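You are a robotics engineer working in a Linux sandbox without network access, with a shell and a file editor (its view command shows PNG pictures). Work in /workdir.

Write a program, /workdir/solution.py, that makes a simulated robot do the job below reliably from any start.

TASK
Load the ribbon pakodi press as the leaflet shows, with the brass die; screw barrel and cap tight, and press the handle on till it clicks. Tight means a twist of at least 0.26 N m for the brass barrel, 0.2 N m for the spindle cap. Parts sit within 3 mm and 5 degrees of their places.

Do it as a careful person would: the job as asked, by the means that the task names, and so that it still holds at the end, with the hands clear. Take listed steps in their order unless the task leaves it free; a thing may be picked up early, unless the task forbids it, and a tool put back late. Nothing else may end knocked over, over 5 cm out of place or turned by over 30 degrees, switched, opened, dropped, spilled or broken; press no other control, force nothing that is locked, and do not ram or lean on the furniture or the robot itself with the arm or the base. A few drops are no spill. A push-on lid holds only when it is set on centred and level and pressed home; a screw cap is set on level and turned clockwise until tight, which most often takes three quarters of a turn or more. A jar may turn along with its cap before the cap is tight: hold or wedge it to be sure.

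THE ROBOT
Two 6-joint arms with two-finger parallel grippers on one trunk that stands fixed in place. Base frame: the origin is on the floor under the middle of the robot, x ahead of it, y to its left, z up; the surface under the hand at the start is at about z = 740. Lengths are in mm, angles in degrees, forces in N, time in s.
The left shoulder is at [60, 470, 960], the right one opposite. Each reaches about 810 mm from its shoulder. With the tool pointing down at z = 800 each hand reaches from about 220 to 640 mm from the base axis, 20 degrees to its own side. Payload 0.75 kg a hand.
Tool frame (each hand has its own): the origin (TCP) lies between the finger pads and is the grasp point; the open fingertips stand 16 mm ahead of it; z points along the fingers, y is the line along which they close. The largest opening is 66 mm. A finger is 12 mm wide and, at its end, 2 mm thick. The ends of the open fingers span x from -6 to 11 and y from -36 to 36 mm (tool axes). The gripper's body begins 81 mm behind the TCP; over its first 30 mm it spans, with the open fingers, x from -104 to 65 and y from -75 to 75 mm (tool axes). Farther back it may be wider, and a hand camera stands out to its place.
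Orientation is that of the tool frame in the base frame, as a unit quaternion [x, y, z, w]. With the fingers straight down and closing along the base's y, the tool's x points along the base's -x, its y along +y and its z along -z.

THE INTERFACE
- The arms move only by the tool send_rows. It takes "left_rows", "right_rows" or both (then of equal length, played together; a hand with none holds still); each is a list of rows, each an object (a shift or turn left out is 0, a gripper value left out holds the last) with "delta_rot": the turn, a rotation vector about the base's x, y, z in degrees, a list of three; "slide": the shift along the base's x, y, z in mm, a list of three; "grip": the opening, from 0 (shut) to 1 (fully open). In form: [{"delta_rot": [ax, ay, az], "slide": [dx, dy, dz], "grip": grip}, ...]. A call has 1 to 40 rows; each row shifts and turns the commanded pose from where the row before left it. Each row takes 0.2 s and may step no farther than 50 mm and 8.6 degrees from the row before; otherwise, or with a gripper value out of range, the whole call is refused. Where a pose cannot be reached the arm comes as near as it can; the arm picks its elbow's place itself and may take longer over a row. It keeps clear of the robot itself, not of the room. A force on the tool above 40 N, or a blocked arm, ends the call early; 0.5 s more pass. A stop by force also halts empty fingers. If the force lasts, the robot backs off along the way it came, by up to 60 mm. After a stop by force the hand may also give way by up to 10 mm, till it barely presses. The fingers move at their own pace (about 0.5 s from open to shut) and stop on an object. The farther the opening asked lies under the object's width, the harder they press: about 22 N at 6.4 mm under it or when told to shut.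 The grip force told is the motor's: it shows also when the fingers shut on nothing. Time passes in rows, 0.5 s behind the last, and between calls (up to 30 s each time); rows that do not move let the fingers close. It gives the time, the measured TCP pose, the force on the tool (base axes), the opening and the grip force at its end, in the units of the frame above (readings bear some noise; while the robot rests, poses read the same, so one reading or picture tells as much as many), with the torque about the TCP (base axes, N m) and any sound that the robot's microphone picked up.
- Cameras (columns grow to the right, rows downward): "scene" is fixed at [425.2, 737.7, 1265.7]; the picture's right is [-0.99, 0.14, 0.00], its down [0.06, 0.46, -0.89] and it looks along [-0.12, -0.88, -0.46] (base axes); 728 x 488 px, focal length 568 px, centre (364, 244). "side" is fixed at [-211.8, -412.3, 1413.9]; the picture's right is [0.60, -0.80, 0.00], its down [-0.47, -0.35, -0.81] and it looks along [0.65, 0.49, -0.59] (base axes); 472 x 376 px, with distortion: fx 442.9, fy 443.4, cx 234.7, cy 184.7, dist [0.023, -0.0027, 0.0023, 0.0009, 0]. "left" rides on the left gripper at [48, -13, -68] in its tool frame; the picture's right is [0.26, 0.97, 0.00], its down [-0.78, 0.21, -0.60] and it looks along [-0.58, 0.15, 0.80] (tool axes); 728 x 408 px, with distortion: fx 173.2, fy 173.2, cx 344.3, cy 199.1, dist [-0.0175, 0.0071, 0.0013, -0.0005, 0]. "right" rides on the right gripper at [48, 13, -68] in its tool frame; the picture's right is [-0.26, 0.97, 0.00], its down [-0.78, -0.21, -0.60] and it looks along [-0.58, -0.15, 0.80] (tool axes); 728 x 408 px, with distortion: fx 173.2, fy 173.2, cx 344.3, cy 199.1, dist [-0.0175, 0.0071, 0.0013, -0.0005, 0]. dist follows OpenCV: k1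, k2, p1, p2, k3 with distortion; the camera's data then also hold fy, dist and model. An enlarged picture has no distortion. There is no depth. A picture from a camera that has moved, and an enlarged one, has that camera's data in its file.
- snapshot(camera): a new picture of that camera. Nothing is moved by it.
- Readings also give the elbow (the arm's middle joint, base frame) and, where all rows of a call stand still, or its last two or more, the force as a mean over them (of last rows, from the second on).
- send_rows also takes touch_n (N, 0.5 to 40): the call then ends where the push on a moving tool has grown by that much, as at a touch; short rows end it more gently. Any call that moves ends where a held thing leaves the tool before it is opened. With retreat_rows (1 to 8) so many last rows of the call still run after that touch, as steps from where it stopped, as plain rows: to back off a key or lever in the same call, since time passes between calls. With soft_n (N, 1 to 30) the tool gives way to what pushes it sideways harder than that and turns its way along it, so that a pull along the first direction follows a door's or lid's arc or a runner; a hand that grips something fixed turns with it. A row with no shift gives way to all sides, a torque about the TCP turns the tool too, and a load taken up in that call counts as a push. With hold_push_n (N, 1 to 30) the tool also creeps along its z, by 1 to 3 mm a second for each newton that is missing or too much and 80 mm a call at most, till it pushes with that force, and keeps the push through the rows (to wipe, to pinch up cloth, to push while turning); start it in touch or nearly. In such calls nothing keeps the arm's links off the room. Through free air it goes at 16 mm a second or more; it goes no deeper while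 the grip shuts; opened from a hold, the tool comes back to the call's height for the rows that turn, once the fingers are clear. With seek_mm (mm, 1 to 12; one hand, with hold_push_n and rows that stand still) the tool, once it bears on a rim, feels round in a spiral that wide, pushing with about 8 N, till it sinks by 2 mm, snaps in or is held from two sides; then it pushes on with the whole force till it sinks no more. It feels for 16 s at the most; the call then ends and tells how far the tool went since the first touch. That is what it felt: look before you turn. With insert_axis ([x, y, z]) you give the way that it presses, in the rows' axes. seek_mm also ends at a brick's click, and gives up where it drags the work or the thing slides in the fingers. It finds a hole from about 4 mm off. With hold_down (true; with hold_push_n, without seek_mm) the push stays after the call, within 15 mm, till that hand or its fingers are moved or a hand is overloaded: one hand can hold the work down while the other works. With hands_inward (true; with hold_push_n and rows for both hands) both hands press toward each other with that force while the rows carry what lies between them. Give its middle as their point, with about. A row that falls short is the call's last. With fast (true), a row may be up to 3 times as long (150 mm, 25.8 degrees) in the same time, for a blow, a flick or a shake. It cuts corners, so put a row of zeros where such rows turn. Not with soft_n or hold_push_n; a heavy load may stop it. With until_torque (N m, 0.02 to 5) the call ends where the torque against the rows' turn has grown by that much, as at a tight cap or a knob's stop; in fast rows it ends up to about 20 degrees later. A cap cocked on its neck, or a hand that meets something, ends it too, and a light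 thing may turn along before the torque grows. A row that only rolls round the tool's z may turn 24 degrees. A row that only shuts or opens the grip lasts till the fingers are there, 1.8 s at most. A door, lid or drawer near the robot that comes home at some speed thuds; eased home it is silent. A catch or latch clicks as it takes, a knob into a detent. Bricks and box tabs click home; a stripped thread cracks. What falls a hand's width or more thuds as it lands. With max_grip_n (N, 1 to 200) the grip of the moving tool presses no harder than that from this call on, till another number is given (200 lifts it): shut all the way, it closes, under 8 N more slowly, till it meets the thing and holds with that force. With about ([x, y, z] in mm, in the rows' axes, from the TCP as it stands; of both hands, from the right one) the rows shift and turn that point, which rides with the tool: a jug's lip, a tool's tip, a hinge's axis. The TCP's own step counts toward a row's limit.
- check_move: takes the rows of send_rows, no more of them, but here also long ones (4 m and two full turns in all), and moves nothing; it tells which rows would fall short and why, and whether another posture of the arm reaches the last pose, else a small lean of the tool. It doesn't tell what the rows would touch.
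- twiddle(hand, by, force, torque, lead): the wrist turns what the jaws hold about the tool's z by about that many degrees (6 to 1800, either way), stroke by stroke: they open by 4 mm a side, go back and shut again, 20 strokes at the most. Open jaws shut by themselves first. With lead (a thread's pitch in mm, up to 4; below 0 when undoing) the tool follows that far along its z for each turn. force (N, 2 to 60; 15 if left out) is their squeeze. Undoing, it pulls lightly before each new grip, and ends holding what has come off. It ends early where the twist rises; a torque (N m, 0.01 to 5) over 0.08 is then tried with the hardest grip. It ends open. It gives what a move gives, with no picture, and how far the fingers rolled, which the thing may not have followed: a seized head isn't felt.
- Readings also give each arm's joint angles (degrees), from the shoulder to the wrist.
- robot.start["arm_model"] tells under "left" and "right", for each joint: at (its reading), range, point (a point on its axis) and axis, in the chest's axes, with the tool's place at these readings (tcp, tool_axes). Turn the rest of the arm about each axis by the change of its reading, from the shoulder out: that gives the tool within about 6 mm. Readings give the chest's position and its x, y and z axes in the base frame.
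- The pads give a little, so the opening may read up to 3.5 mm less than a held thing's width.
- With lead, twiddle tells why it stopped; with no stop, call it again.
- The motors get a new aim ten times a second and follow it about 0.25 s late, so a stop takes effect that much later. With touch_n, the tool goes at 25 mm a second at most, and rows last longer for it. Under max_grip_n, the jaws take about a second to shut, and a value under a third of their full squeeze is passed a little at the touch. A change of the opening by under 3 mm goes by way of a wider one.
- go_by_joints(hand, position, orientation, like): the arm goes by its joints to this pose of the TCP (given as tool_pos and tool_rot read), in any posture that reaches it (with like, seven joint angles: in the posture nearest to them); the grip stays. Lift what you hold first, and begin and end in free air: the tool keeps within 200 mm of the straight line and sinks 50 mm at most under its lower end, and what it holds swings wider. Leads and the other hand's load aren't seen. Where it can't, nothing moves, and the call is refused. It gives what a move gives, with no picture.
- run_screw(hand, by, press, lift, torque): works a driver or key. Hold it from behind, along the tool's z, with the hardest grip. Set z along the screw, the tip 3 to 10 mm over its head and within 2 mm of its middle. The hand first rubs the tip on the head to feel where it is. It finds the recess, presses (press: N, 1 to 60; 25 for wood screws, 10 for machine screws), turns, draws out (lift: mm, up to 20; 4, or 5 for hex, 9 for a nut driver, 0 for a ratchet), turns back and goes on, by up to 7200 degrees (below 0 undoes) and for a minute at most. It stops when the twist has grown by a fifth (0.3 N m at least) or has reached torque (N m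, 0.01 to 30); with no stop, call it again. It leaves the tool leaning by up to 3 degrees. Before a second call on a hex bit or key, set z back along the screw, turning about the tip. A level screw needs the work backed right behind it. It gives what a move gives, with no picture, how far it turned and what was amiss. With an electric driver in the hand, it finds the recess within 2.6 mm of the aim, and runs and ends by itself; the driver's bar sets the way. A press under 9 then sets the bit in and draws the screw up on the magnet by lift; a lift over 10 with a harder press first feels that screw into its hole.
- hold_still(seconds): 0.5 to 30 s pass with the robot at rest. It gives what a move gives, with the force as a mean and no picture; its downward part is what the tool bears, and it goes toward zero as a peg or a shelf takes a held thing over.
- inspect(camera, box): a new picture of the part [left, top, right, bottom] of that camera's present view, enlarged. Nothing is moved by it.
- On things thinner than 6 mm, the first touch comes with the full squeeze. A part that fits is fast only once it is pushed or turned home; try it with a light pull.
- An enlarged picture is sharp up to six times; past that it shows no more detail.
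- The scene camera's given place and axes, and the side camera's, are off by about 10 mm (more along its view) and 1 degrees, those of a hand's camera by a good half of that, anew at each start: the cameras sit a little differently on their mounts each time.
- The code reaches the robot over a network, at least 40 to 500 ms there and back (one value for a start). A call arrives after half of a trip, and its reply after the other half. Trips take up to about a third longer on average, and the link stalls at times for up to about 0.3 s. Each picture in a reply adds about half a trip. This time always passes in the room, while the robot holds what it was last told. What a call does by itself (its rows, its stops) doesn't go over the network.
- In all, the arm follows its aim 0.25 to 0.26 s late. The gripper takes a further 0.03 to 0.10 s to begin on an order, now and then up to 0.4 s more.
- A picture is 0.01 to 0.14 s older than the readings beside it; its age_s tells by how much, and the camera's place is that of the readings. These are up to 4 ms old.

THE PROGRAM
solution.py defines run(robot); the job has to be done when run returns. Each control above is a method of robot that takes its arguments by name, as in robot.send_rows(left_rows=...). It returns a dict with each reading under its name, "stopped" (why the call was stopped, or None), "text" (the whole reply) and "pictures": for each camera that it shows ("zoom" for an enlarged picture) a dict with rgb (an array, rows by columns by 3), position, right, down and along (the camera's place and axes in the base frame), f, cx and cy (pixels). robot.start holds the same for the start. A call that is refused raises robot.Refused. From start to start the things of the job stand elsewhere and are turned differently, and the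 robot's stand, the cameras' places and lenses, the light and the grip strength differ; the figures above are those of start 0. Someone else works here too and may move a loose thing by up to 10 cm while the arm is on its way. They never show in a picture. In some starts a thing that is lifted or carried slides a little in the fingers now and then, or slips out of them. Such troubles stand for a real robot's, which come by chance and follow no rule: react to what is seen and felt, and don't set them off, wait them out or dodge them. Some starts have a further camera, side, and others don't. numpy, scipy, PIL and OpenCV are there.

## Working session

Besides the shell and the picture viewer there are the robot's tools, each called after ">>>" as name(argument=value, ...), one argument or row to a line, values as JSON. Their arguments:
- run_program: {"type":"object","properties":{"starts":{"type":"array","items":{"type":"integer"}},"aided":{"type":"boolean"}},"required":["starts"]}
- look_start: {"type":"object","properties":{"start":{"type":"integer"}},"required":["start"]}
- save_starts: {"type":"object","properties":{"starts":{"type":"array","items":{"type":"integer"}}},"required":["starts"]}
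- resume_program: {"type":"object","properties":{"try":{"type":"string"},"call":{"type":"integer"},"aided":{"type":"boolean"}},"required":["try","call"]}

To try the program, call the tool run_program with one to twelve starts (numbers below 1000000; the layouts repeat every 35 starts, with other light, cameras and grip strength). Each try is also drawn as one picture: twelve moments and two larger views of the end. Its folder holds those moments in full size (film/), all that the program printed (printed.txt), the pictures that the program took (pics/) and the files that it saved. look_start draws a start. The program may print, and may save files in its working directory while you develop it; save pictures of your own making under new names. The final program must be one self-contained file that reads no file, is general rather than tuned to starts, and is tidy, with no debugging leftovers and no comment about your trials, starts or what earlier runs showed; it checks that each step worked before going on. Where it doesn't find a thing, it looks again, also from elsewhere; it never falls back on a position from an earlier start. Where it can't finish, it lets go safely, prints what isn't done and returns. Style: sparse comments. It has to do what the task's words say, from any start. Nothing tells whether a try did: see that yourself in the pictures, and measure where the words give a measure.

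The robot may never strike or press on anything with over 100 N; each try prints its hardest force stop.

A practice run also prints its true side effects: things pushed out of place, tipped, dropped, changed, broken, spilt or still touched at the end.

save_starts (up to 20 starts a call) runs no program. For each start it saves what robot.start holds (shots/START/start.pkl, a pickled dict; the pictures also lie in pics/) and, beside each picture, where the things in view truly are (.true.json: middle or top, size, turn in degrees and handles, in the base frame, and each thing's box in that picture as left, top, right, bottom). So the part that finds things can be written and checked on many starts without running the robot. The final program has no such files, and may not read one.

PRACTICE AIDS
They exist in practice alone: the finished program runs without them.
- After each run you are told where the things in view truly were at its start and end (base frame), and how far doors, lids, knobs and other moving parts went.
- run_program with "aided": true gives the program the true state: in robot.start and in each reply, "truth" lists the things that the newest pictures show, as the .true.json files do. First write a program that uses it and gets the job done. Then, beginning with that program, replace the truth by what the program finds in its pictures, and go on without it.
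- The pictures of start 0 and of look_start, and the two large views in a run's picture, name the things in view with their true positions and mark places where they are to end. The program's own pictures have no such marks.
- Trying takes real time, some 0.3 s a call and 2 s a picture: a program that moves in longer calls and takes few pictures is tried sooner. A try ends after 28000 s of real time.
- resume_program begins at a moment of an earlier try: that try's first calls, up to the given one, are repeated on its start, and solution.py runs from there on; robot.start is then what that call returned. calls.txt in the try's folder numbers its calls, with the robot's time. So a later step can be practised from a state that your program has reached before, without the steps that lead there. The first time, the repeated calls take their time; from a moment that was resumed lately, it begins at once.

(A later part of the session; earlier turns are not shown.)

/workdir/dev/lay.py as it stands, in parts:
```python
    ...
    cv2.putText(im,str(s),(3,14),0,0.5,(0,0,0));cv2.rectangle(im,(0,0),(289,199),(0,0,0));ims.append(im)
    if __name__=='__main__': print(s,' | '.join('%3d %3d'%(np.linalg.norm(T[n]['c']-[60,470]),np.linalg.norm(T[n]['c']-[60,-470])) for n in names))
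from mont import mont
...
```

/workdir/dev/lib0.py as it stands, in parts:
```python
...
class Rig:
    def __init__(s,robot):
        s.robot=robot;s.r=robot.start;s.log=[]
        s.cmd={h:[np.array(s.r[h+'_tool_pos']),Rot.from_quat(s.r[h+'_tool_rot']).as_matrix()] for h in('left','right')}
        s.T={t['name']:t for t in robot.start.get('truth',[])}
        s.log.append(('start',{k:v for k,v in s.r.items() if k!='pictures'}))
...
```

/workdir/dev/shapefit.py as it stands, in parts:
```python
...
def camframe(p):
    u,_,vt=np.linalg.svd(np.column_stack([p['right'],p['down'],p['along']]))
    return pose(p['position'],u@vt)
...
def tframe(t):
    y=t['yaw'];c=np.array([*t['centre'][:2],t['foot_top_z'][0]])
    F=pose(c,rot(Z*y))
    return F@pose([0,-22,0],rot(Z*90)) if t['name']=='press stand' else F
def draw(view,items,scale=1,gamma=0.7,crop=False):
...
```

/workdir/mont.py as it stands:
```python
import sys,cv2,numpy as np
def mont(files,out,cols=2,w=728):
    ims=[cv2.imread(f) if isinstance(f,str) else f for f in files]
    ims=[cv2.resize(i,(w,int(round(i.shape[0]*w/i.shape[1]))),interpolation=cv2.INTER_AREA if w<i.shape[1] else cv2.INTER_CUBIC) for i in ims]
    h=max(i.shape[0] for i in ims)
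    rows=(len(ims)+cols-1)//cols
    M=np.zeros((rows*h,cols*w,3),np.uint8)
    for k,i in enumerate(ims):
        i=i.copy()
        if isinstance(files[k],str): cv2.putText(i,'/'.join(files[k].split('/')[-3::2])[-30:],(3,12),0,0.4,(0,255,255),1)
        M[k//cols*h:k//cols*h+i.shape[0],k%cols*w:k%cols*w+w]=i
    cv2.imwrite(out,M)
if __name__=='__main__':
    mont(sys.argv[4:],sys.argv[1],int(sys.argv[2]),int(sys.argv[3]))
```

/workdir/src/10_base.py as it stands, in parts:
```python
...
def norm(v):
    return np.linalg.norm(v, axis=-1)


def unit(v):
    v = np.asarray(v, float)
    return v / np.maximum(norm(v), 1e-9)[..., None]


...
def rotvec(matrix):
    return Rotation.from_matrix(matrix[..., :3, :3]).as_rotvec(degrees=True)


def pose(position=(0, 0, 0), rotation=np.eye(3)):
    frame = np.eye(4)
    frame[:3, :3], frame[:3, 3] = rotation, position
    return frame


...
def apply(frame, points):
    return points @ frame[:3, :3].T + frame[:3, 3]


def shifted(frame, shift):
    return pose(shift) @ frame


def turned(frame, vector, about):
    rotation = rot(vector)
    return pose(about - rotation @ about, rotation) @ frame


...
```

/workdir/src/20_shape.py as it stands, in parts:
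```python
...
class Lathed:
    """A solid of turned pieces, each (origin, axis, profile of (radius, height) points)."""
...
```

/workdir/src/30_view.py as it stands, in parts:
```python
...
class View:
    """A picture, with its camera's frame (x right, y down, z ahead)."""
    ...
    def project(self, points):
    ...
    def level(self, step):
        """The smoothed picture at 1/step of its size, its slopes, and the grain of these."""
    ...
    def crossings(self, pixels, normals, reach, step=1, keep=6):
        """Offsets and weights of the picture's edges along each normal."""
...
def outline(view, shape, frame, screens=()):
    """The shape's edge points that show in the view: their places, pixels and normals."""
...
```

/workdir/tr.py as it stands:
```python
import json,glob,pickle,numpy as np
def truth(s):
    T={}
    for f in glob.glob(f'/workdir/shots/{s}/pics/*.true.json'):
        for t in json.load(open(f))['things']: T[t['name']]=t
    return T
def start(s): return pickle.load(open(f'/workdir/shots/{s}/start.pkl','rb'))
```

View /tmp/a.png

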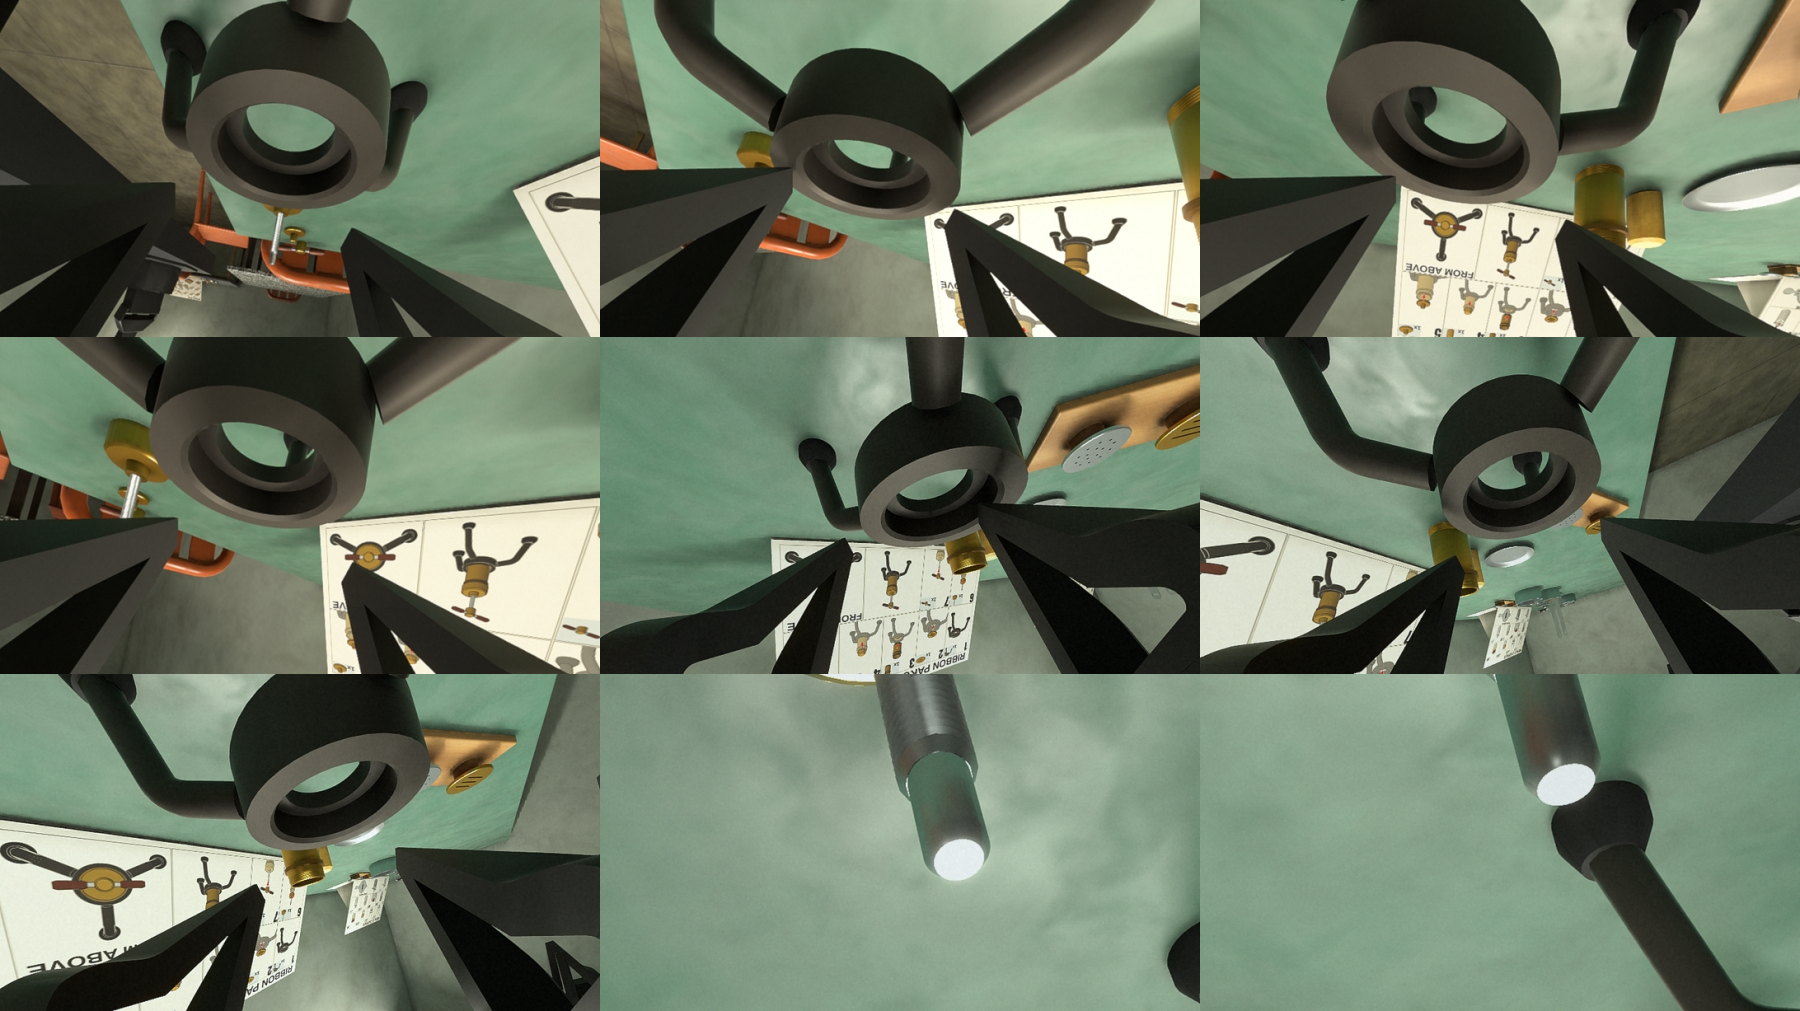

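```bash
cd /workdir; cat > src/40_fit.py <<'E'
def edge_maps(view, step):
    """For eight directions, how clearly an edge runs that way near each pixel."""
    image, gx, gy, grain = view.level(step)
    xx, yy, xy = (gx * gx).sum(-1), (gy * gy).sum(-1), (gx * gy).sum(-1)
    clear = np.maximum(np.sqrt(xx + yy) - 2 * grain, 0) / (2 + grain + 0.05 * image.mean(-1))
    angle = np.arctan2(2 * xy, xx - yy)
    return [cv2.blur(cv2.dilate(clear / (1 + clear) * np.maximum(np.cos(angle - k * np.pi / 4), 0) ** 4, None), (3, 3))
            for k in range(8)]


def direction_bins(normals):
    return np.round(np.arctan2(normals[..., 1], normals[..., 0]) * 8 / np.pi).astype(int) % 8


def rough_places(view, shape, guess, spread, screens, count=3):
    """The shifts of the guess, within about 2.5 spreads, where its outline matches best."""
    step, found = 4 if view.dist is None else 2, []
    maps = np.array(edge_maps(view, step))
    points = outline(view, shape, guess)[0]
    if len(points) < 20:
        return []
    ray = points.mean(0) - view.eye
    depth = max(ray @ view.frame[:3, 2], 20)
    reach = int(np.clip(2.5 * spread * view.f[0] / depth / step, 2, 60))
    maps = np.pad(maps, ((0, 0), (reach, reach + 1), (reach, reach + 1)), constant_values=0.15)
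    span = min(2 * spread / norm(ray), 0.25)
    for scale in 1 + np.linspace(-span, span, 2 * int(span / 0.05) + 3):
        frame = shifted(guess, (scale - 1) * ray)
        _, pixels, normals = outline(view, shape, frame, screens)
        if len(pixels) < 20:
            continue
        thin = slice(None, None, len(pixels) // 200 + 1)
        votes = np.mean([maps[k, v:v + 2 * reach + 1, u:u + 2 * reach + 1]
                         for (u, v), k in zip((pixels[thin] / step).astype(int), direction_bins(normals[thin]))], 0)
        for _ in range(2):
            v, u = np.unravel_index(votes.argmax(), votes.shape)
            shift = view.frame[:3, :2] @ (np.array([u, v]) - reach) * step * scale * depth / view.f[0]
            found.append((votes[v, u], shifted(frame, shift)))
            votes[max(v - 4, 0):v + 5, max(u - 4, 0):u + 5] = 0
    return [frame for _, frame in sorted(found, key=lambda pair: -pair[0])[:count]]


def refine(view, shape, frame, guess, spread, tilt, screens, widths):
    """Pulls the shape's edges onto the picture's; gives the frame and the share that matches."""
    stiffness = np.repeat([spread, tilt], 3) ** -2.0
    score = 0.0
    for width in widths:
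        points, pixels, normals = outline(view, shape, frame, screens)
        if len(points) < 20:
            return frame, 0.0
        step = 2 if width >= 3 else 1
        offsets, weights = view.crossings(pixels, normals, int(3.5 * width / step) + 2, step)
        middle = points.mean(0)
        motions = [*np.eye(3), *(np.cross(axis, points - middle) * np.pi / 180 for axis in np.eye(3))]
        slopes = np.array([((view.project(points + 0.01 * m) - pixels) * normals).sum(1) / 0.01 for m in motions]).T
        away = np.r_[middle - apply(guess @ inv(frame), middle), rotvec(frame @ inv(guess))]
        change = np.zeros(6)
        for sigma in np.geomspace(width, 0.6 * width, 8):
            belief = weights * np.exp(-0.5 * ((offsets - (slopes @ change)[:, None]) / sigma) ** 2)
            score = belief.max(1).sum() / (len(points) + 10)
            belief *= 0.15 / sigma ** 2 / (0.3 + belief.sum(1, keepdims=True))
            change = np.linalg.solve((slopes.T * belief.sum(1)) @ slopes + np.diag(stiffness),
                                     slopes.T @ (belief * offsets).sum(1) - stiffness * away)
        frame = shifted(turned(frame, change[3:], middle), change[:3])
    return frame, score


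def fit(view, shape, guess, spread, tilt, screens=()):
    """The frame near the guess (to about spread mm and tilt degrees) that suits the view best."""
    tries = [refine(view, shape, guess, guess, spread, tilt, screens, (8, 4, 2.5))]
    tries += [refine(view, shape, start, guess, spread, tilt, screens, (5, 3, 2.5))
              for start in rough_places(view, shape, guess, spread, screens)]
    frame = max(tries, key=lambda pair: pair[1])[0]
    return refine(view, shape, frame, guess, spread, tilt, screens, (2.5, 2, 1.6))


E
cat >> dev/shapefit.py <<'E'
exec(open('/workdir/src/40_fit.py').read())
O=(0,0,0)
def m_die(R=24.5,c=.8,d=.8,cb=.8,db=.8):
    return Lathed((O,Z,[(0,0),(R-cb,0),(R,db),(R,4-d),(R-c,4),(0,4)]))
def m_barrel(R=25.2,r=22.5,F=28,f0=72,f1=76,c=.8,ci=.8,cb=1.,Rb=25.2):
    return Lathed((O,Z,[(r,0),(Rb-cb,0),(Rb,cb),(Rb,f0),(F,f0),(F,f1),(R,f1),(R,90-c),(R-c,90),(r+ci,90),(r,90-ci),(r,0)]))
def m_dough(R=19,c=4,d=4,cb=3,db=3):
    return Lathed((O,Z,[(0,0),(R-cb,0),(R,db),(R,66-d),(R-c,66),(0,66)]))
def m_piston(R=21.5,h=7,c=1.2,cb=1.2,r=7,cs=1):
    return Lathed((O,Z,[(0,0),(R-cb,0),(R,cb),(R,h-c),(R-c,h),(r,h),(r,26-cs),(r-cs,26),(0,26)]),spacing=2)
def m_cap(R=29.2,h=26,c=2,d=2,b=10,bh=36,s=5,sh=91,t=4,tc=1):
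    return Lathed((O,Z,[(0,0),(R,0),(R,h-d),(R-c,h),(b,h),(b,bh),(s,bh),(s,sh),(t,sh),(t,105-tc),(t-tc,105),(0,105)]))
def m_handle(R=12,c=2,z=19,b=4,g=7,g0=20,g1=24,g2=50,ra=5.5,rb=5):
    return Lathed((O,Z,[(0,0),(R,0),(R,26-c),(R-c,26),(0,26)]),*[((0,0,z),s*X,[(b,12),(b,g0),(ra,g0),(g,g1),(g,g2),(rb,54),(0,54)]) for s in(1,-0.9999+Y*0) ],spacing=2) if 0 else \
      Lathed((O,Z,[(0,0),(R,0),(R,26-c),(R-c,26),(0,26)]),((0,0,z),X,[(0,-54),(rb,-54),(g,-g2),(g,-g1),(ra,-g0),(b,-g0),(b,g0),(ra,g0),(g,g1),(g,g2),(rb,54),(0,54)]),spacing=2)
def m_stand(R=37,r=25.7,c=2,d=2,zb=78,zl=88,rh=20,t=7,a0=37,z0=88,a1=66,z1=80,a2=74,z2=66,a3=88,F=88,f0=12,f1=14,h1=4,f2=9,h2=14):
    P=[(O,Z,[(rh,zb),(R,zb),(R,102),(r+c,102),(r,102-d),(r,zl),(rh,zl),(rh,zb)])]
    for k in range(3):
        u=rot(Z*120*k)@X
        for A,B in(((a0,z0),(a1,z1)),((a2,z2),(a3,12))):
            A=u*A[0]+Z*A[1];B=u*B[0]+Z*B[1];l=norm(B-A)
            P.append((A,B-A,[(0,0),(t,0),(t,l),(0,l)],'smooth'))
        P.append((u*F,Z,[(0,0),(f0,0),(f1,h1),(f2,h2),(0,h2)]))
    return Lathed(*P,spacing=3)
import inspect,os
MOD={'slotted die':m_die,'brass barrel':m_barrel,'dough roll':m_dough,'brass piston':m_piston,'spindle cap':m_cap,'cross handle':m_handle,'press stand':m_stand}
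def defaults(f): return {k:v.default for k,v in inspect.signature(f).parameters.items()}
def views(name,runs):
    out=[]
    for d in runs:
        L=pickle.load(open(d+'/log.pkl','rb'))
        T={t['name']:t for t in L[0][1]['truth']}
        for e in L:
            if e[0]=='zoom' and e[2]==name: out.append((View(e[3],camframe(e[3])),tframe(T[name]),d,e[1],e[4]))
    return out
def bundle(f,par,free,V,Fs,widths):
    for width in widths:
        sh=f(**par);alts=[f(**{**par,k:par[k]+1e-3}) for k in free]
        H=np.eye(len(free))*3.;g=np.zeros(len(free));sc=[]
        for i,v in enumerate(V):
            Fs[i],s=refine(v,sh,Fs[i],Fs[i],5,2,(),(width,width));sc.append(s);F=Fs[i]
            pts,px,n=outline(v,sh,F)
            off,w=v.crossings(px,n,int(3*width)+2)
            b=w*np.exp(-.5*(off/(width*.7))**2);b/=(0.3+b.sum(1,keepdims=True))
            mid=pts.mean(0);M=[*np.eye(3),*(np.cross(a,pts-mid)*np.pi/180 for a in np.eye(3))]
            from scipy.spatial import cKDTree
            for a in alts:
                p2=outline(v,a,F)[0];dd,j=cKDTree(p2).query(pts);M.append(np.where(dd[:,None]<0.02,(p2[j]-pts)/1e-3,0))
            J=np.array([((v.project(pts+.01*m)-px)*n).sum(1)/.01 for m in M]).T
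            A=(J.T*b.sum(1))@J;r=J.T@(b*off).sum(1)
            K=A[6:,:6]@np.linalg.inv(A[:6,:6]+np.eye(6)*.1)
            H+=A[6:,6:]-K@A[:6,6:];g+=r[6:]-K@r[:6]
        dx=np.linalg.solve(H,g)
        for k,x in zip(free,dx): par[k]+=x
    return sc
E
cat > dev/ba.py <<'E'
from shapefit import *
import time
runs=sorted(glob.glob('/workdir/runs/007*'))+sorted(glob.glob('/workdir/runs/005*'))
ims=[]
for name in sys.argv[1:]:
    f=MOD[name];par=defaults(f);W=views(name,runs if name!='press stand' else runs[:4]);sh=f()
    t=time.time();R=[fit(v,sh,F,10,3) for v,F,*_ in W];print(name,len(W),(time.time()-t)/len(W))
    s=np.array([r[1] for r in R]);print(s)
    ok=[i for i in range(len(W)) if s[i]>0.75*np.median(s)]
    V=[W[i][0] for i in ok];Fs=[R[i][0] for i in ok]
    fixed={'slotted die':'R','press stand':'a0 a1 z2 F','brass piston':'R'}.get(name,'').split()
    sc=bundle(f,par,[k for k in par if k not in fixed],V,Fs,[6,5,4,4,3,3,2.5,2,2,2,1.6,1.6,1.6])
    print({k:round(float(x),2) for k,x in par.items()});print(np.array(sc))
    for i in [0,1,2,len(V)//2]: ims.append(draw(V[i],[(f(**par),Fs[i])],2,crop=True))
mont(ims,'/tmp/a.png',4,480)
E
cd dev; time python3 ba.py 'slotted die' 'brass barrel' 'dough roll'
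```

```text
slotted die 18 0.0400941636827257
[0.64 0.67 0.6  0.62 0.65 0.08 0.62 0.67 0.64 0.67 0.67 0.55 0.63 0.67 0.57 0.58 0.65 0.68]
{'R': 24.5, 'c': -0.01, 'd': -0.0, 'cb': 1.53, 'db': 1.23}
[0.8  0.82 0.76 0.8  0.82 0.78 0.81 0.77 0.8  0.76 0.71 0.82 0.8  0.79 0.76 0.83 0.8 ]
brass barrel 18 0.0601930750740899
[0.07 0.12 0.24 0.55 0.47 0.52 0.56 0.54 0.51 0.58 0.52 0.51 0.61 0.63 0.58 0.55 0.66 0.64]
{'R': 24.78, 'r': 23.1, 'F': 27.8, 'f0': 72.16, 'f1': 72.27, 'c': 1.64, 'ci': 0.02, 'cb': 2.34, 'Rb': 24.78}
[0.69 0.52 0.54 0.69 0.52 0.63 0.71 0.58 0.54 0.73 0.81 0.71 0.72 0.8  0.81]
dough roll 18 0.03625024689568414
[0.57 0.64 0.66 0.64 0.7  0.66 0.62 0.67 0.67 0.66 0.72 0.64 0.66 0.66 0.61 0.61 0.69 0.67]
{'R': 19.12, 'c': 4.01, 'd': 4.18, 'cb': 4.66, 'db': 2.49}
[0.57 0.65 0.66 0.64 0.7  0.72 0.62 0.68 0.69 0.67 0.72 0.67 0.66 0.66 0.61 0.61 0.7  0.68]
real	0m9.446s
user	0m8.924s
sys	0m0.676s
```

View /tmp/a.png

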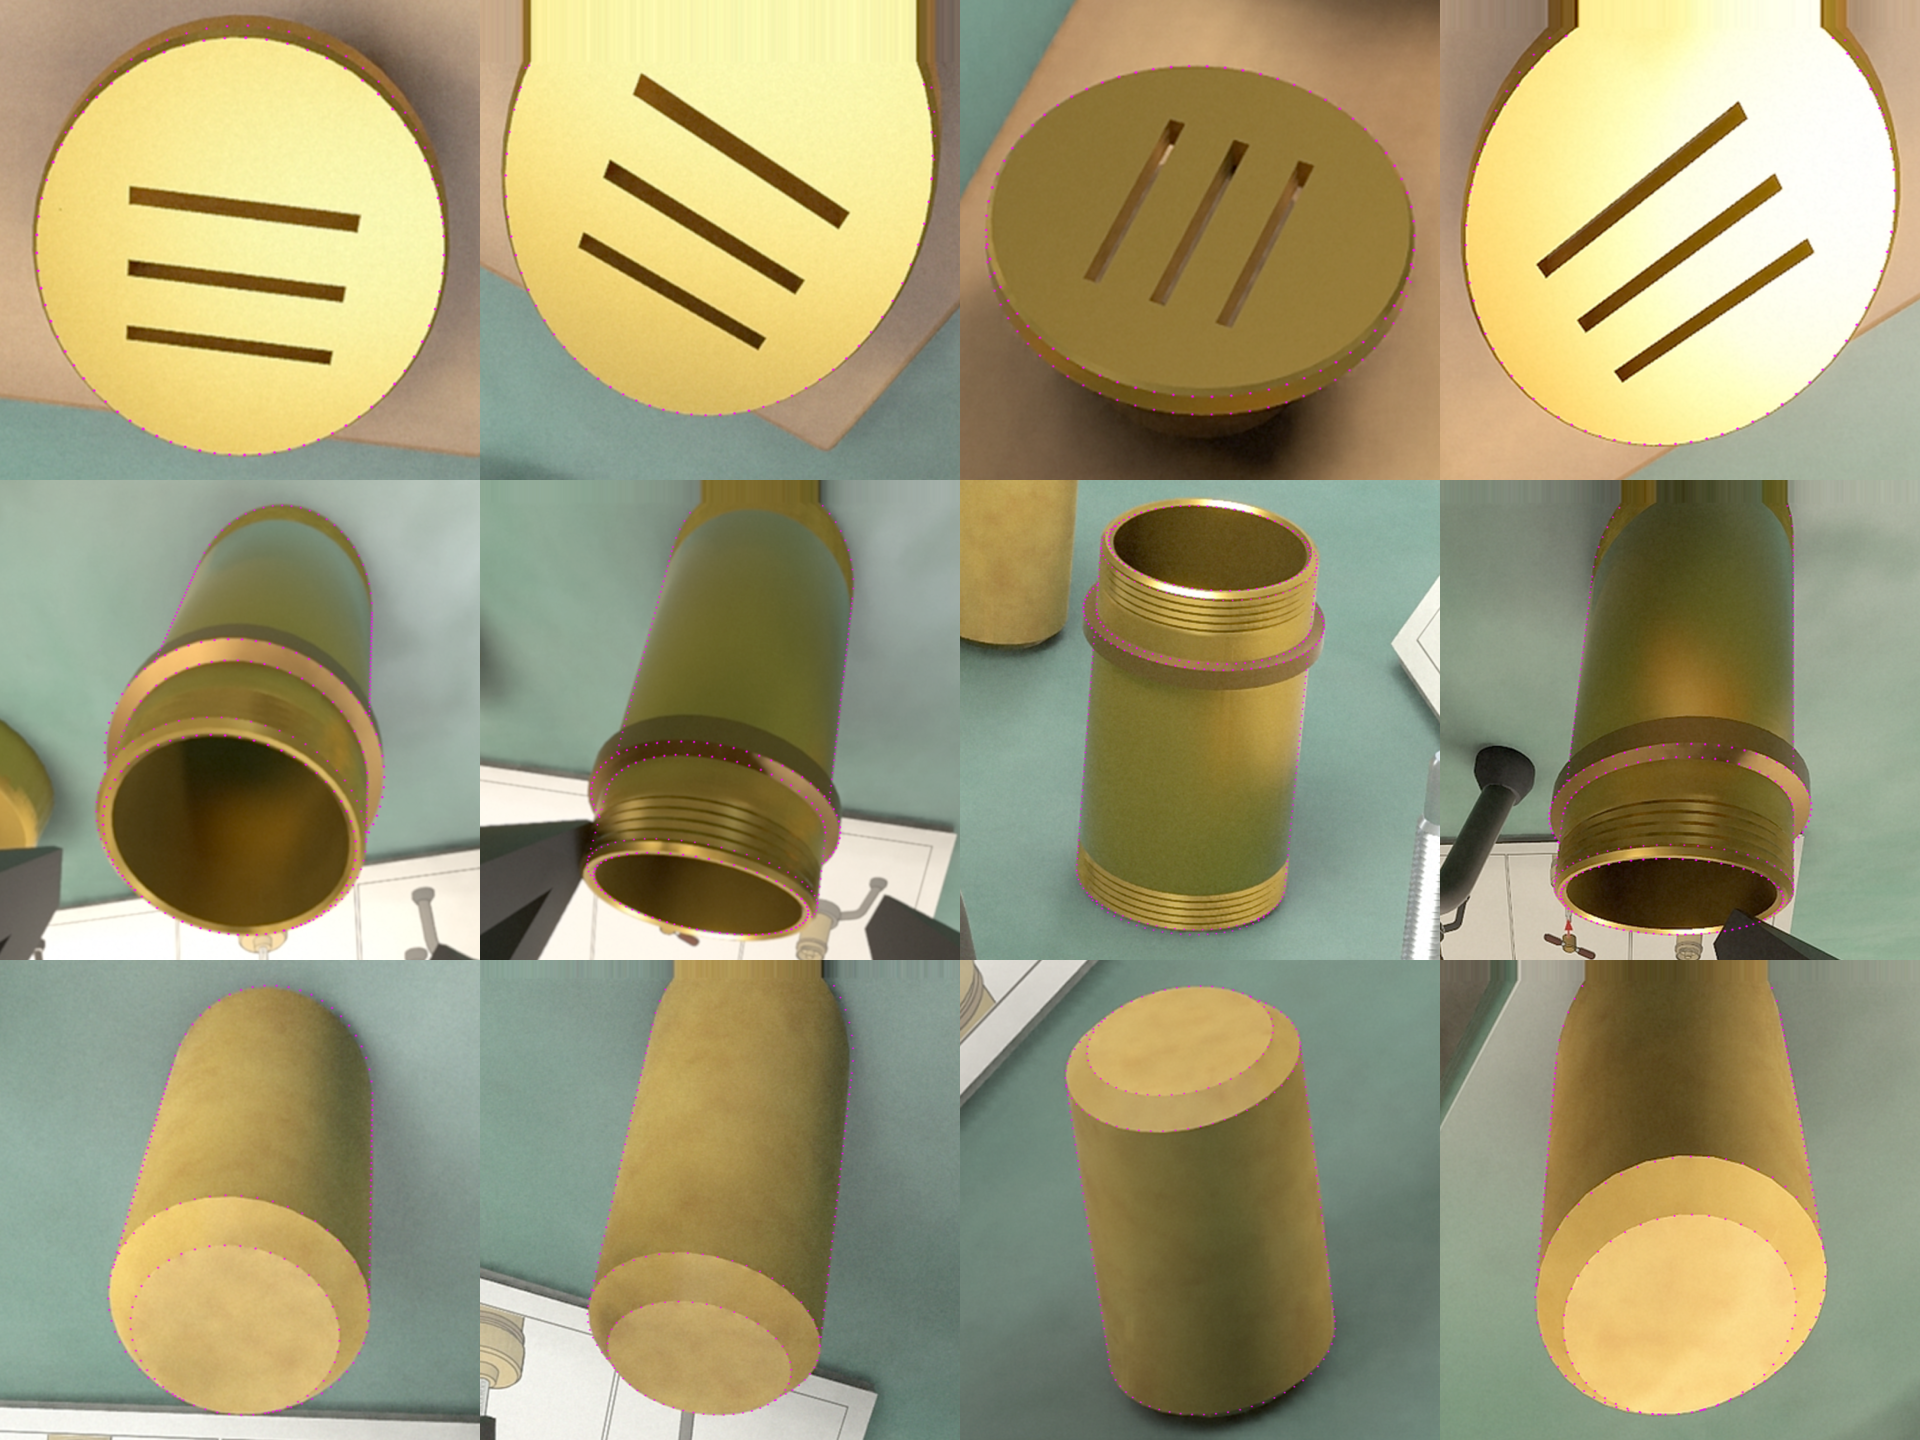

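```bash
cd /workdir/dev; python3 - <<'E'
s=open('shapefit.py').read()
s=s.replace("def m_barrel(R=25.2,r=22.5,F=28,f0=72,f1=76,c=.8,ci=.8,cb=1.,Rb=25.2):","def m_barrel(R=25.,r=22.5,F=28,f0=68,f1=72,c=.8,d=.8,cb=1.,tb=10):")
s=s.replace("[(r,0),(Rb-cb,0),(Rb,cb),(Rb,f0),(F,f0),(F,f1),(R,f1),(R,90-c),(R-c,90),(r+ci,90),(r,90-ci),(r,0)]","[(r,0),(R-cb,0),(R,cb),(R,tb),(R,f0),(F,f0),(F,f1),(R,f1),(R,90-d),(R-c,90),(r,90),(r,0)]")
s=s.replace("def m_die(R=24.5,c=.8,d=.8,cb=.8,db=.8):\n","def m_die(R=24.5,c=.6,d=.6,db=.6):\n    cb=db\n").replace("cb=3,db=3):\n","db=3):\n    cb=db\n")
open('shapefit.py','w').write(s)
s=open('ba.py').read()
s=s.replace("[6,5,4,4,3,3,2.5,2,2,2,1.6,1.6,1.6]","([] if name in('slotted die','brass barrel') else [5,4,4,3,3])+[2.5,2,2,2,1.6,1.6,1.6,1.6,1.6,1.3,1.3]").replace("[0,1,2,len(V)//2]","[1,2,len(V)//2]").replace("4,480","6,330")
open('ba.py','w').write(s)
E
python3 ba.py 'slotted die' 'brass barrel' 'dough roll'; sed -i 's/6,330/3,480/' ba.py; python3 ba.py 'brass piston' 'spindle cap' 'cross handle' 'press stand'
```

```text
slotted die 18 0.04441144731309679
[0.76 0.76 0.71 0.74 0.73 0.06 0.75 0.72 0.76 0.74 0.79 0.65 0.74 0.75 0.67 0.65 0.74 0.77]
{'R': 24.5, 'c': 0.53, 'd': 0.85, 'db': 0.39}
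[0.72 0.72 0.68 0.71 0.69 0.74 0.69 0.73 0.71 0.75 0.63 0.74 0.73 0.68 0.63 0.75 0.74]
brass barrel 18 0.07203463713328044
[0.08 0.14 0.27 0.56 0.46 0.5  0.54 0.5  0.53 0.53 0.51 0.46 0.59 0.6  0.52 0.54 0.64 0.61]
{'R': 25.36, 'r': 22.47, 'F': 28.33, 'f0': 67.34, 'f1': 72.61, 'c': 1.15, 'd': 0.35, 'cb': -0.06, 'tb': 9.76}
[0.62 0.5  0.54 0.64 0.54 0.63 0.62 0.53 0.55 0.67 0.68 0.55 0.59 0.71 0.68]
dough roll 18 0.041958133379618325
[0.57 0.64 0.66 0.64 0.7  0.66 0.62 0.67 0.67 0.66 0.72 0.64 0.66 0.66 0.61 0.61 0.69 0.67]
{'R': 18.72, 'c': 3.93, 'd': 4.08, 'db': 3.88}
[0.51 0.61 0.61 0.59 0.66 0.67 0.56 0.63 0.67 0.63 0.69 0.61 0.61 0.61 0.56 0.56 0.65 0.62]
brass piston 18 0.051164733039008245
[0.6  0.52 0.38 0.63 0.54 0.52 0.7  0.69 0.14 0.64 0.54 0.38 0.02 0.02 0.63 0.62 0.69 0.61]
{'R': 21.5, 'h': 7.93, 'c': 0.97, 'cb': 1.11, 'r': 7.01, 'cs': 0.98}
[0.74 0.75 0.77 0.78 0.78 0.81 0.8  0.78 0.78 0.72 0.73 0.77 0.72]
spindle cap 18 0.06225931644439697
[0.52 0.5  0.33 0.53 0.48 0.39 0.59 0.6  0.2  0.59 0.51 0.22 0.58 0.48 0.62 0.52 0.62 0.48]
{'R': 29.37, 'h': 24.79, 'c': 2.42, 'd': 4.6, 'b': 10.7, 'bh': 37.12, 's': 4.91, 'sh': 89.29, 't': 2.79, 'tc': -0.02}
[0.6  0.54 0.61 0.54 0.63 0.61 0.66 0.56 0.59 0.52 0.65 0.58 0.64 0.57]
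cross handle 18 0.06045601103040907
[0.6  0.57 0.59 0.65 0.64 0.57 0.63 0.64 0.15 0.66 0.63 0.53 0.52 0.54 0.53 0.55 0.52 0.56]
{'R': 11.95, 'c': 1.96, 'z': 19.08, 'b': 3.97, 'g': 6.82, 'g0': 19.97, 'g1': 24.13, 'g2': 50.48, 'ra': 4.95, 'rb': 4.91}
[0.66 0.65 0.63 0.67 0.71 0.61 0.69 0.72 0.7  0.71 0.58 0.59 0.62 0.59 0.6  0.57 0.62]
press stand 60 0.12698709964752197
[0.44 0.43 0.37 0.41 0.41 0.45 0.47 0.37 0.29 0.31 0.39 0.4  0.4  0.43 0.39 0.47 0.39 0.43 0.4  0.45 0.49 0.46 0.45 0.4  0.43 0.43 0.45 0.37 0.42 0.26 0.43 0.47 0.45 0.46 0.43 0.49 0.5  0.46 0.44
 0.49 0.46 0.36 0.4  0.4  0.43 0.36 0.33 0.34 0.47 0.42 0.45 0.43 0.48 0.46 0.49 0.46 0.48 0.53 0.53 0.39]
{'R': 35.91, 'r': 25.35, 'c': 1.98, 'd': 2.09, 'zb': 80.05, 'zl': 87.99, 'rh': 18.38, 't': 7.17, 'a0': 37.0, 'z0': 86.84, 'a1': 66.0, 'z1': 78.4, 'a2': 71.65, 'z2': 66.0, 'a3': 88.01, 'F': 88.0, 'f0': 13.98, 'f1': 14.76, 'h1': 1.12, 'f2': 9.16, 'h2': 15.22}
[0.55 0.57 0.53 0.59 0.6  0.61 0.68 0.57 0.55 0.57 0.57 0.53 0.63 0.67 0.51 0.53 0.59 0.66 0.65 0.72 0.69 0.57 0.56 0.65 0.64 0.6  0.59 0.69 0.64 0.61 0.65 0.67 0.65 0.64 0.71 0.67 0.67 0.56 0.61
 0.7  0.68 0.65 0.61 0.58 0.66 0.7  0.64 0.69 0.63 0.71 0.59 0.62 0.63 0.66 0.66 0.67 0.53]
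```

View /tmp/a.png

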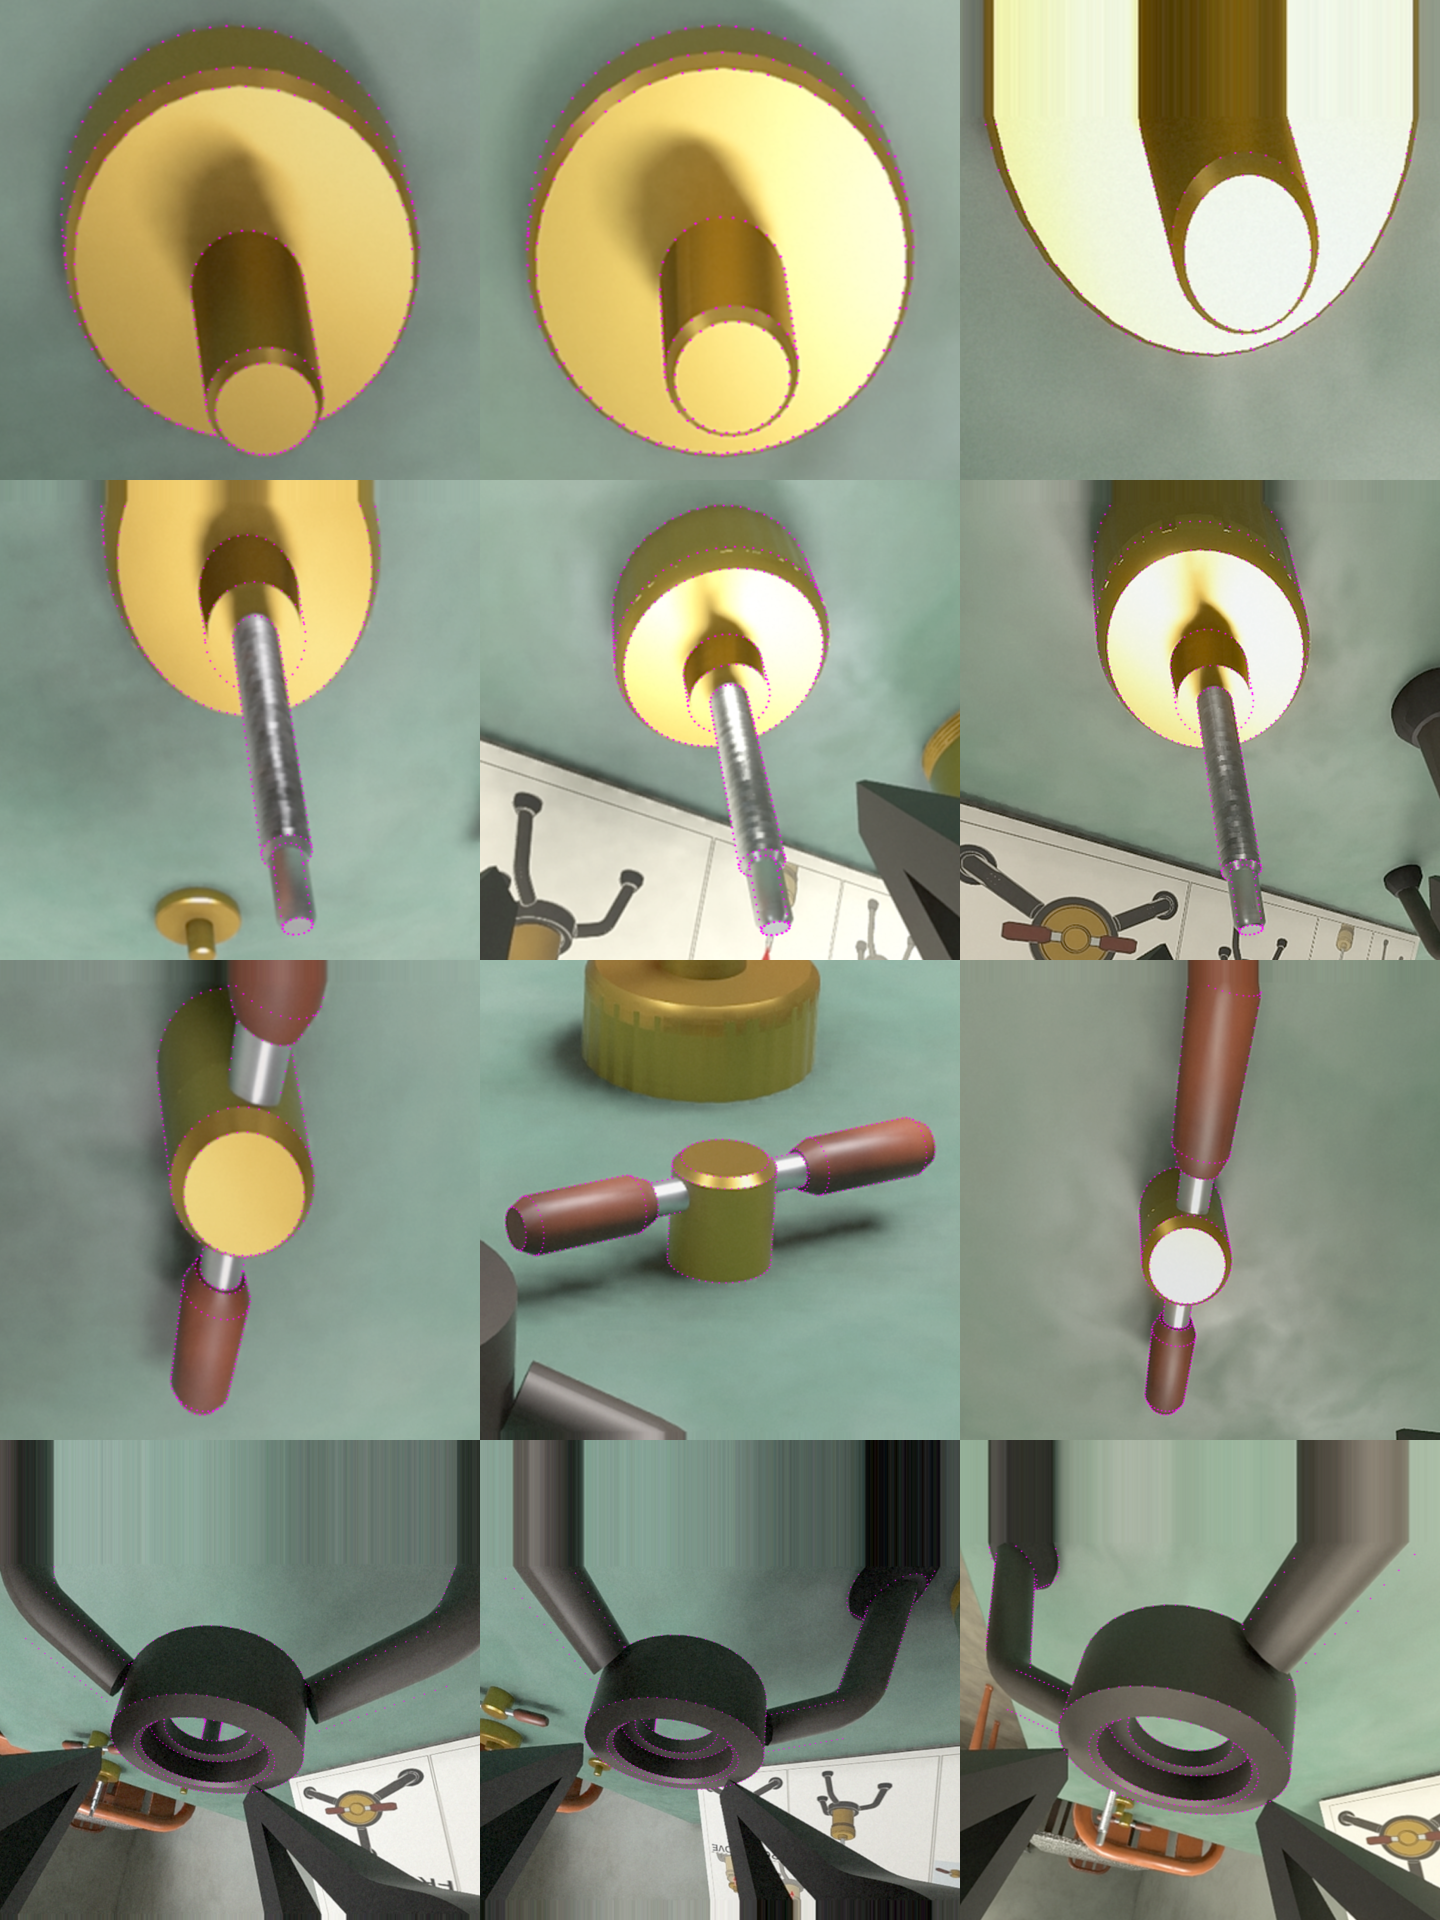

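```bash
cd /workdir/dev; python3 - <<'E'
s=open('shapefit.py').read()
s=s.replace("R=25.,r=22.5,F=28,f0=68,f1=72,c=.8,d=.8,cb=1.,tb=10","R=25.,r=22.1,F=28,f0=68,f1=73,c=1,d=1,cb=1.,tb=11")
s=s.replace("R=37,r=25.7,c=2,d=2,zb=78,zl=88,rh=20,t=7,a0=37,z0=88,a1=66,z1=80,a2=74,z2=66,a3=88,F=88,f0=12,f1=14,h1=4,f2=9,h2=14","R=36,r=25.4,c=2,d=2,zb=80,zl=88,rh=18.4,t=7,a0=37,z0=85,a1=64,z1=74,a2=71.6,z2=66,a3=88,F=88,f0=13.5,f1=14,h1=5,f2=9,h2=15")
s=s.replace("R=29.2,h=26,c=2,d=2,b=10,bh=36,s=5,sh=91,t=4,tc=1","R=29.2,h=25,c=2.4,d=3,b=11,bh=37,s=5,sh=91,t=4,tc=1.2")
s=s.replace("R=21.5,h=7,c=1.2,cb=1.2","R=21.5,h=8,c=1,cb=1").replace("R=19,c=4,d=4,db=3","R=18.8,c=4,d=4,db=4")
open('shapefit.py','w').write(s)
s=open('ba.py').read()
s=s.replace("'brass piston':'R'","'brass piston':'R','brass barrel':'R','spindle cap':'tc'").replace("('slotted die','brass barrel') else","('slotted die','brass barrel','spindle cap') else").replace("[1,2,len(V)//2]","[i for i,k in enumerate(ok) if W[k][3]=='scene'][-1:]+[len(V)//2+1]").replace("3,480","3,520")
open('ba.py','w').write(s)
E
python3 ba.py 'brass barrel' 'spindle cap' 'press stand' | grep '{'
```

```text
{'R': 25.0, 'r': 22.16, 'F': 27.94, 'f0': 67.6, 'f1': 72.82, 'c': 1.13, 'd': 0.39, 'cb': 1.01, 'tb': 10.67}
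{'R': 29.45, 'h': 24.81, 'c': 2.41, 'd': 4.48, 'b': 10.73, 'bh': 36.78, 's': 4.91, 'sh': 91.67, 't': 3.86, 'tc': 1.2}
{'R': 35.9, 'r': 25.34, 'c': 1.98, 'd': 2.08, 'zb': 80.06, 'zl': 88.01, 'rh': 18.38, 't': 7.26, 'a0': 37.0, 'z0': 84.03, 'a1': 64.0, 'z1': 74.08, 'a2': 71.66, 'z2': 66.0, 'a3': 87.97, 'F': 88.0, 'f0': 13.93, 'f1': 14.66, 'h1': 1.1, 'f2': 9.18, 'h2': 15.25}
```

View /tmp/a.png

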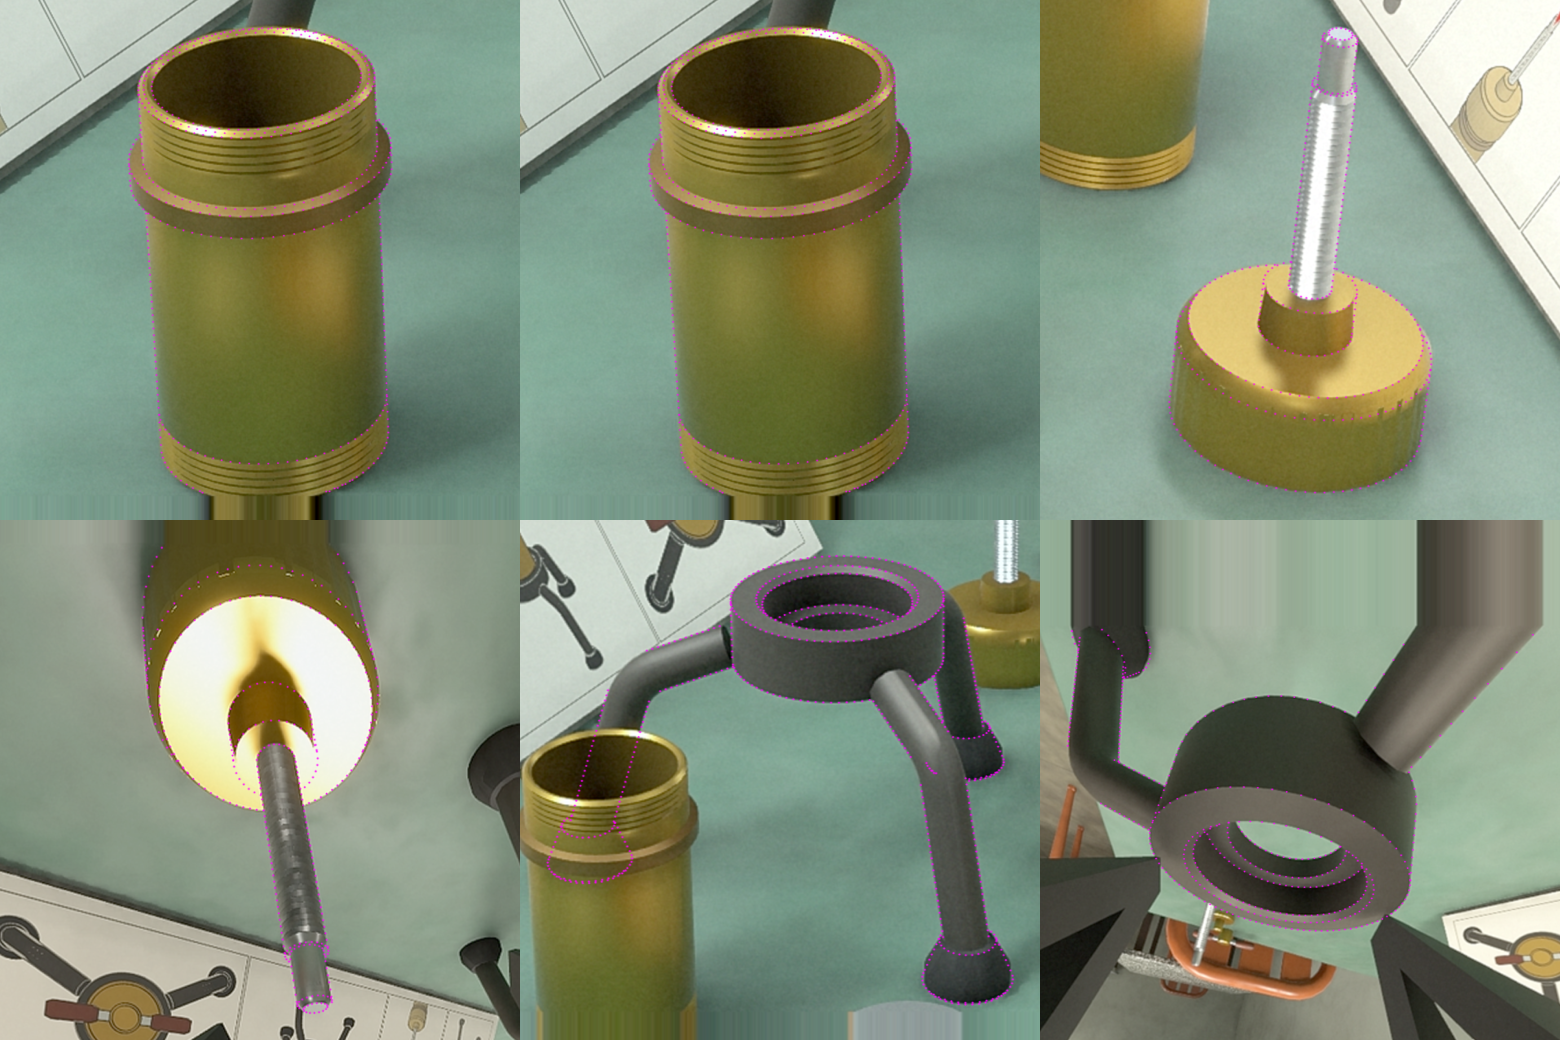

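```bash
cd /workdir/dev; cat > fing.py <<'E'
from shapefit import *
class Wire:
    def __init__(s,segs,sp=1.0):
        P=[];T=[]
        for a,b,n in segs:
            a=np.array(a,float);b=np.array(b,float)
            P.append(a+np.outer((np.arange(n)+.5)/n,b-a));T.append(np.tile(unit(b-a),(n,1)))
        s.P=np.vstack(P);s.T=np.vstack(T)
    def edges(s,eye): return s.P,s.T
def m_f(w,xa=6,xc=-6,t=2,kx=.12,ky=.42,kc=.12,kcy=0.,yi=0.,zc=16.):
    S=[]
    for s in(1,-1):
        A=np.array([xa,s*(w+yi+t),16]);B=np.array([xa,s*(w+yi),16]);C=np.array([xc,s*(w+yi),zc])
        S+=[(A,A+32*np.array([kx,s*ky,-1]),30),(A,B,3)]
        if w>20: S+=[(B,C,14),(C,C+50*np.array([-kc,s*kcy,-1]),40)]
    return Wire(S)
def toolf(r,h): return pose(r[h+'_tool_pos'],Rotation.from_quat(r[h+'_tool_rot']).as_matrix())
if __name__=='__main__':
    G=[]
    for d in sorted(glob.glob('/workdir/runs/00[57]*')):
        L=pickle.load(open(d+'/log.pkl','rb'))
        for h in HANDS:
            E=[e for e in L if e[0]=='zoom' and e[1]==h and e[2]=='finger']
            G.append([(View(e[3],inv(toolf(e[4],h))@camframe(e[3])),e[4][h+'_width']/2) for e in E])
    ims=[]
    for g in G[:8]:
        v,w=g[-1];F,s=fit(v,m_f(w),pose(),5,.5);print(F[:3,3],rotvec(F),s,v.frame[:3,3])
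        ims.append(draw(v,[(m_f(w),F)],1,0.5))
    mont(ims[:6],'/tmp/a.png',2,728)
E
python3 fing.py
```

```text
[ 1.1  -5.82  4.13] [-0.25  0.46  0.31] 0.4392139589258382 [ 46.5  -12.82 -68.44]
[ 9.22 -1.61 -3.39] [ 0.4   0.09 -0.11] 0.4238818503199473 [ 47.2   12.31 -68.11]
[ 7.6  -2.84 -4.27] [-0.4   0.23  0.54] 0.3708538080607091 [ 46.4  -12.46 -68.43]
[ 0.07 -2.09  6.91] [ 1.13 -0.18 -0.41] 0.3942414872184285 [ 47.1   12.38 -68.16]
[-2.58 -5.41  5.56] [-0.35  0.45  0.25] 0.46836032449934617 [ 46.77 -12.09 -68.11]
[8.38 0.6  0.79] [ 0.67 -0.07 -0.81] 0.37972835579437875 [ 47.45  12.72 -67.73]
[ 5.02 -3.24 -3.1 ] [-0.5   0.13  0.46] 0.42742999705303797 [ 48.2  -12.95 -68.31]
[3.38 3.36 6.41] [ 0.37  0.05 -0.15] 0.4284166097326773 [ 48.1   12.62 -67.96]
```

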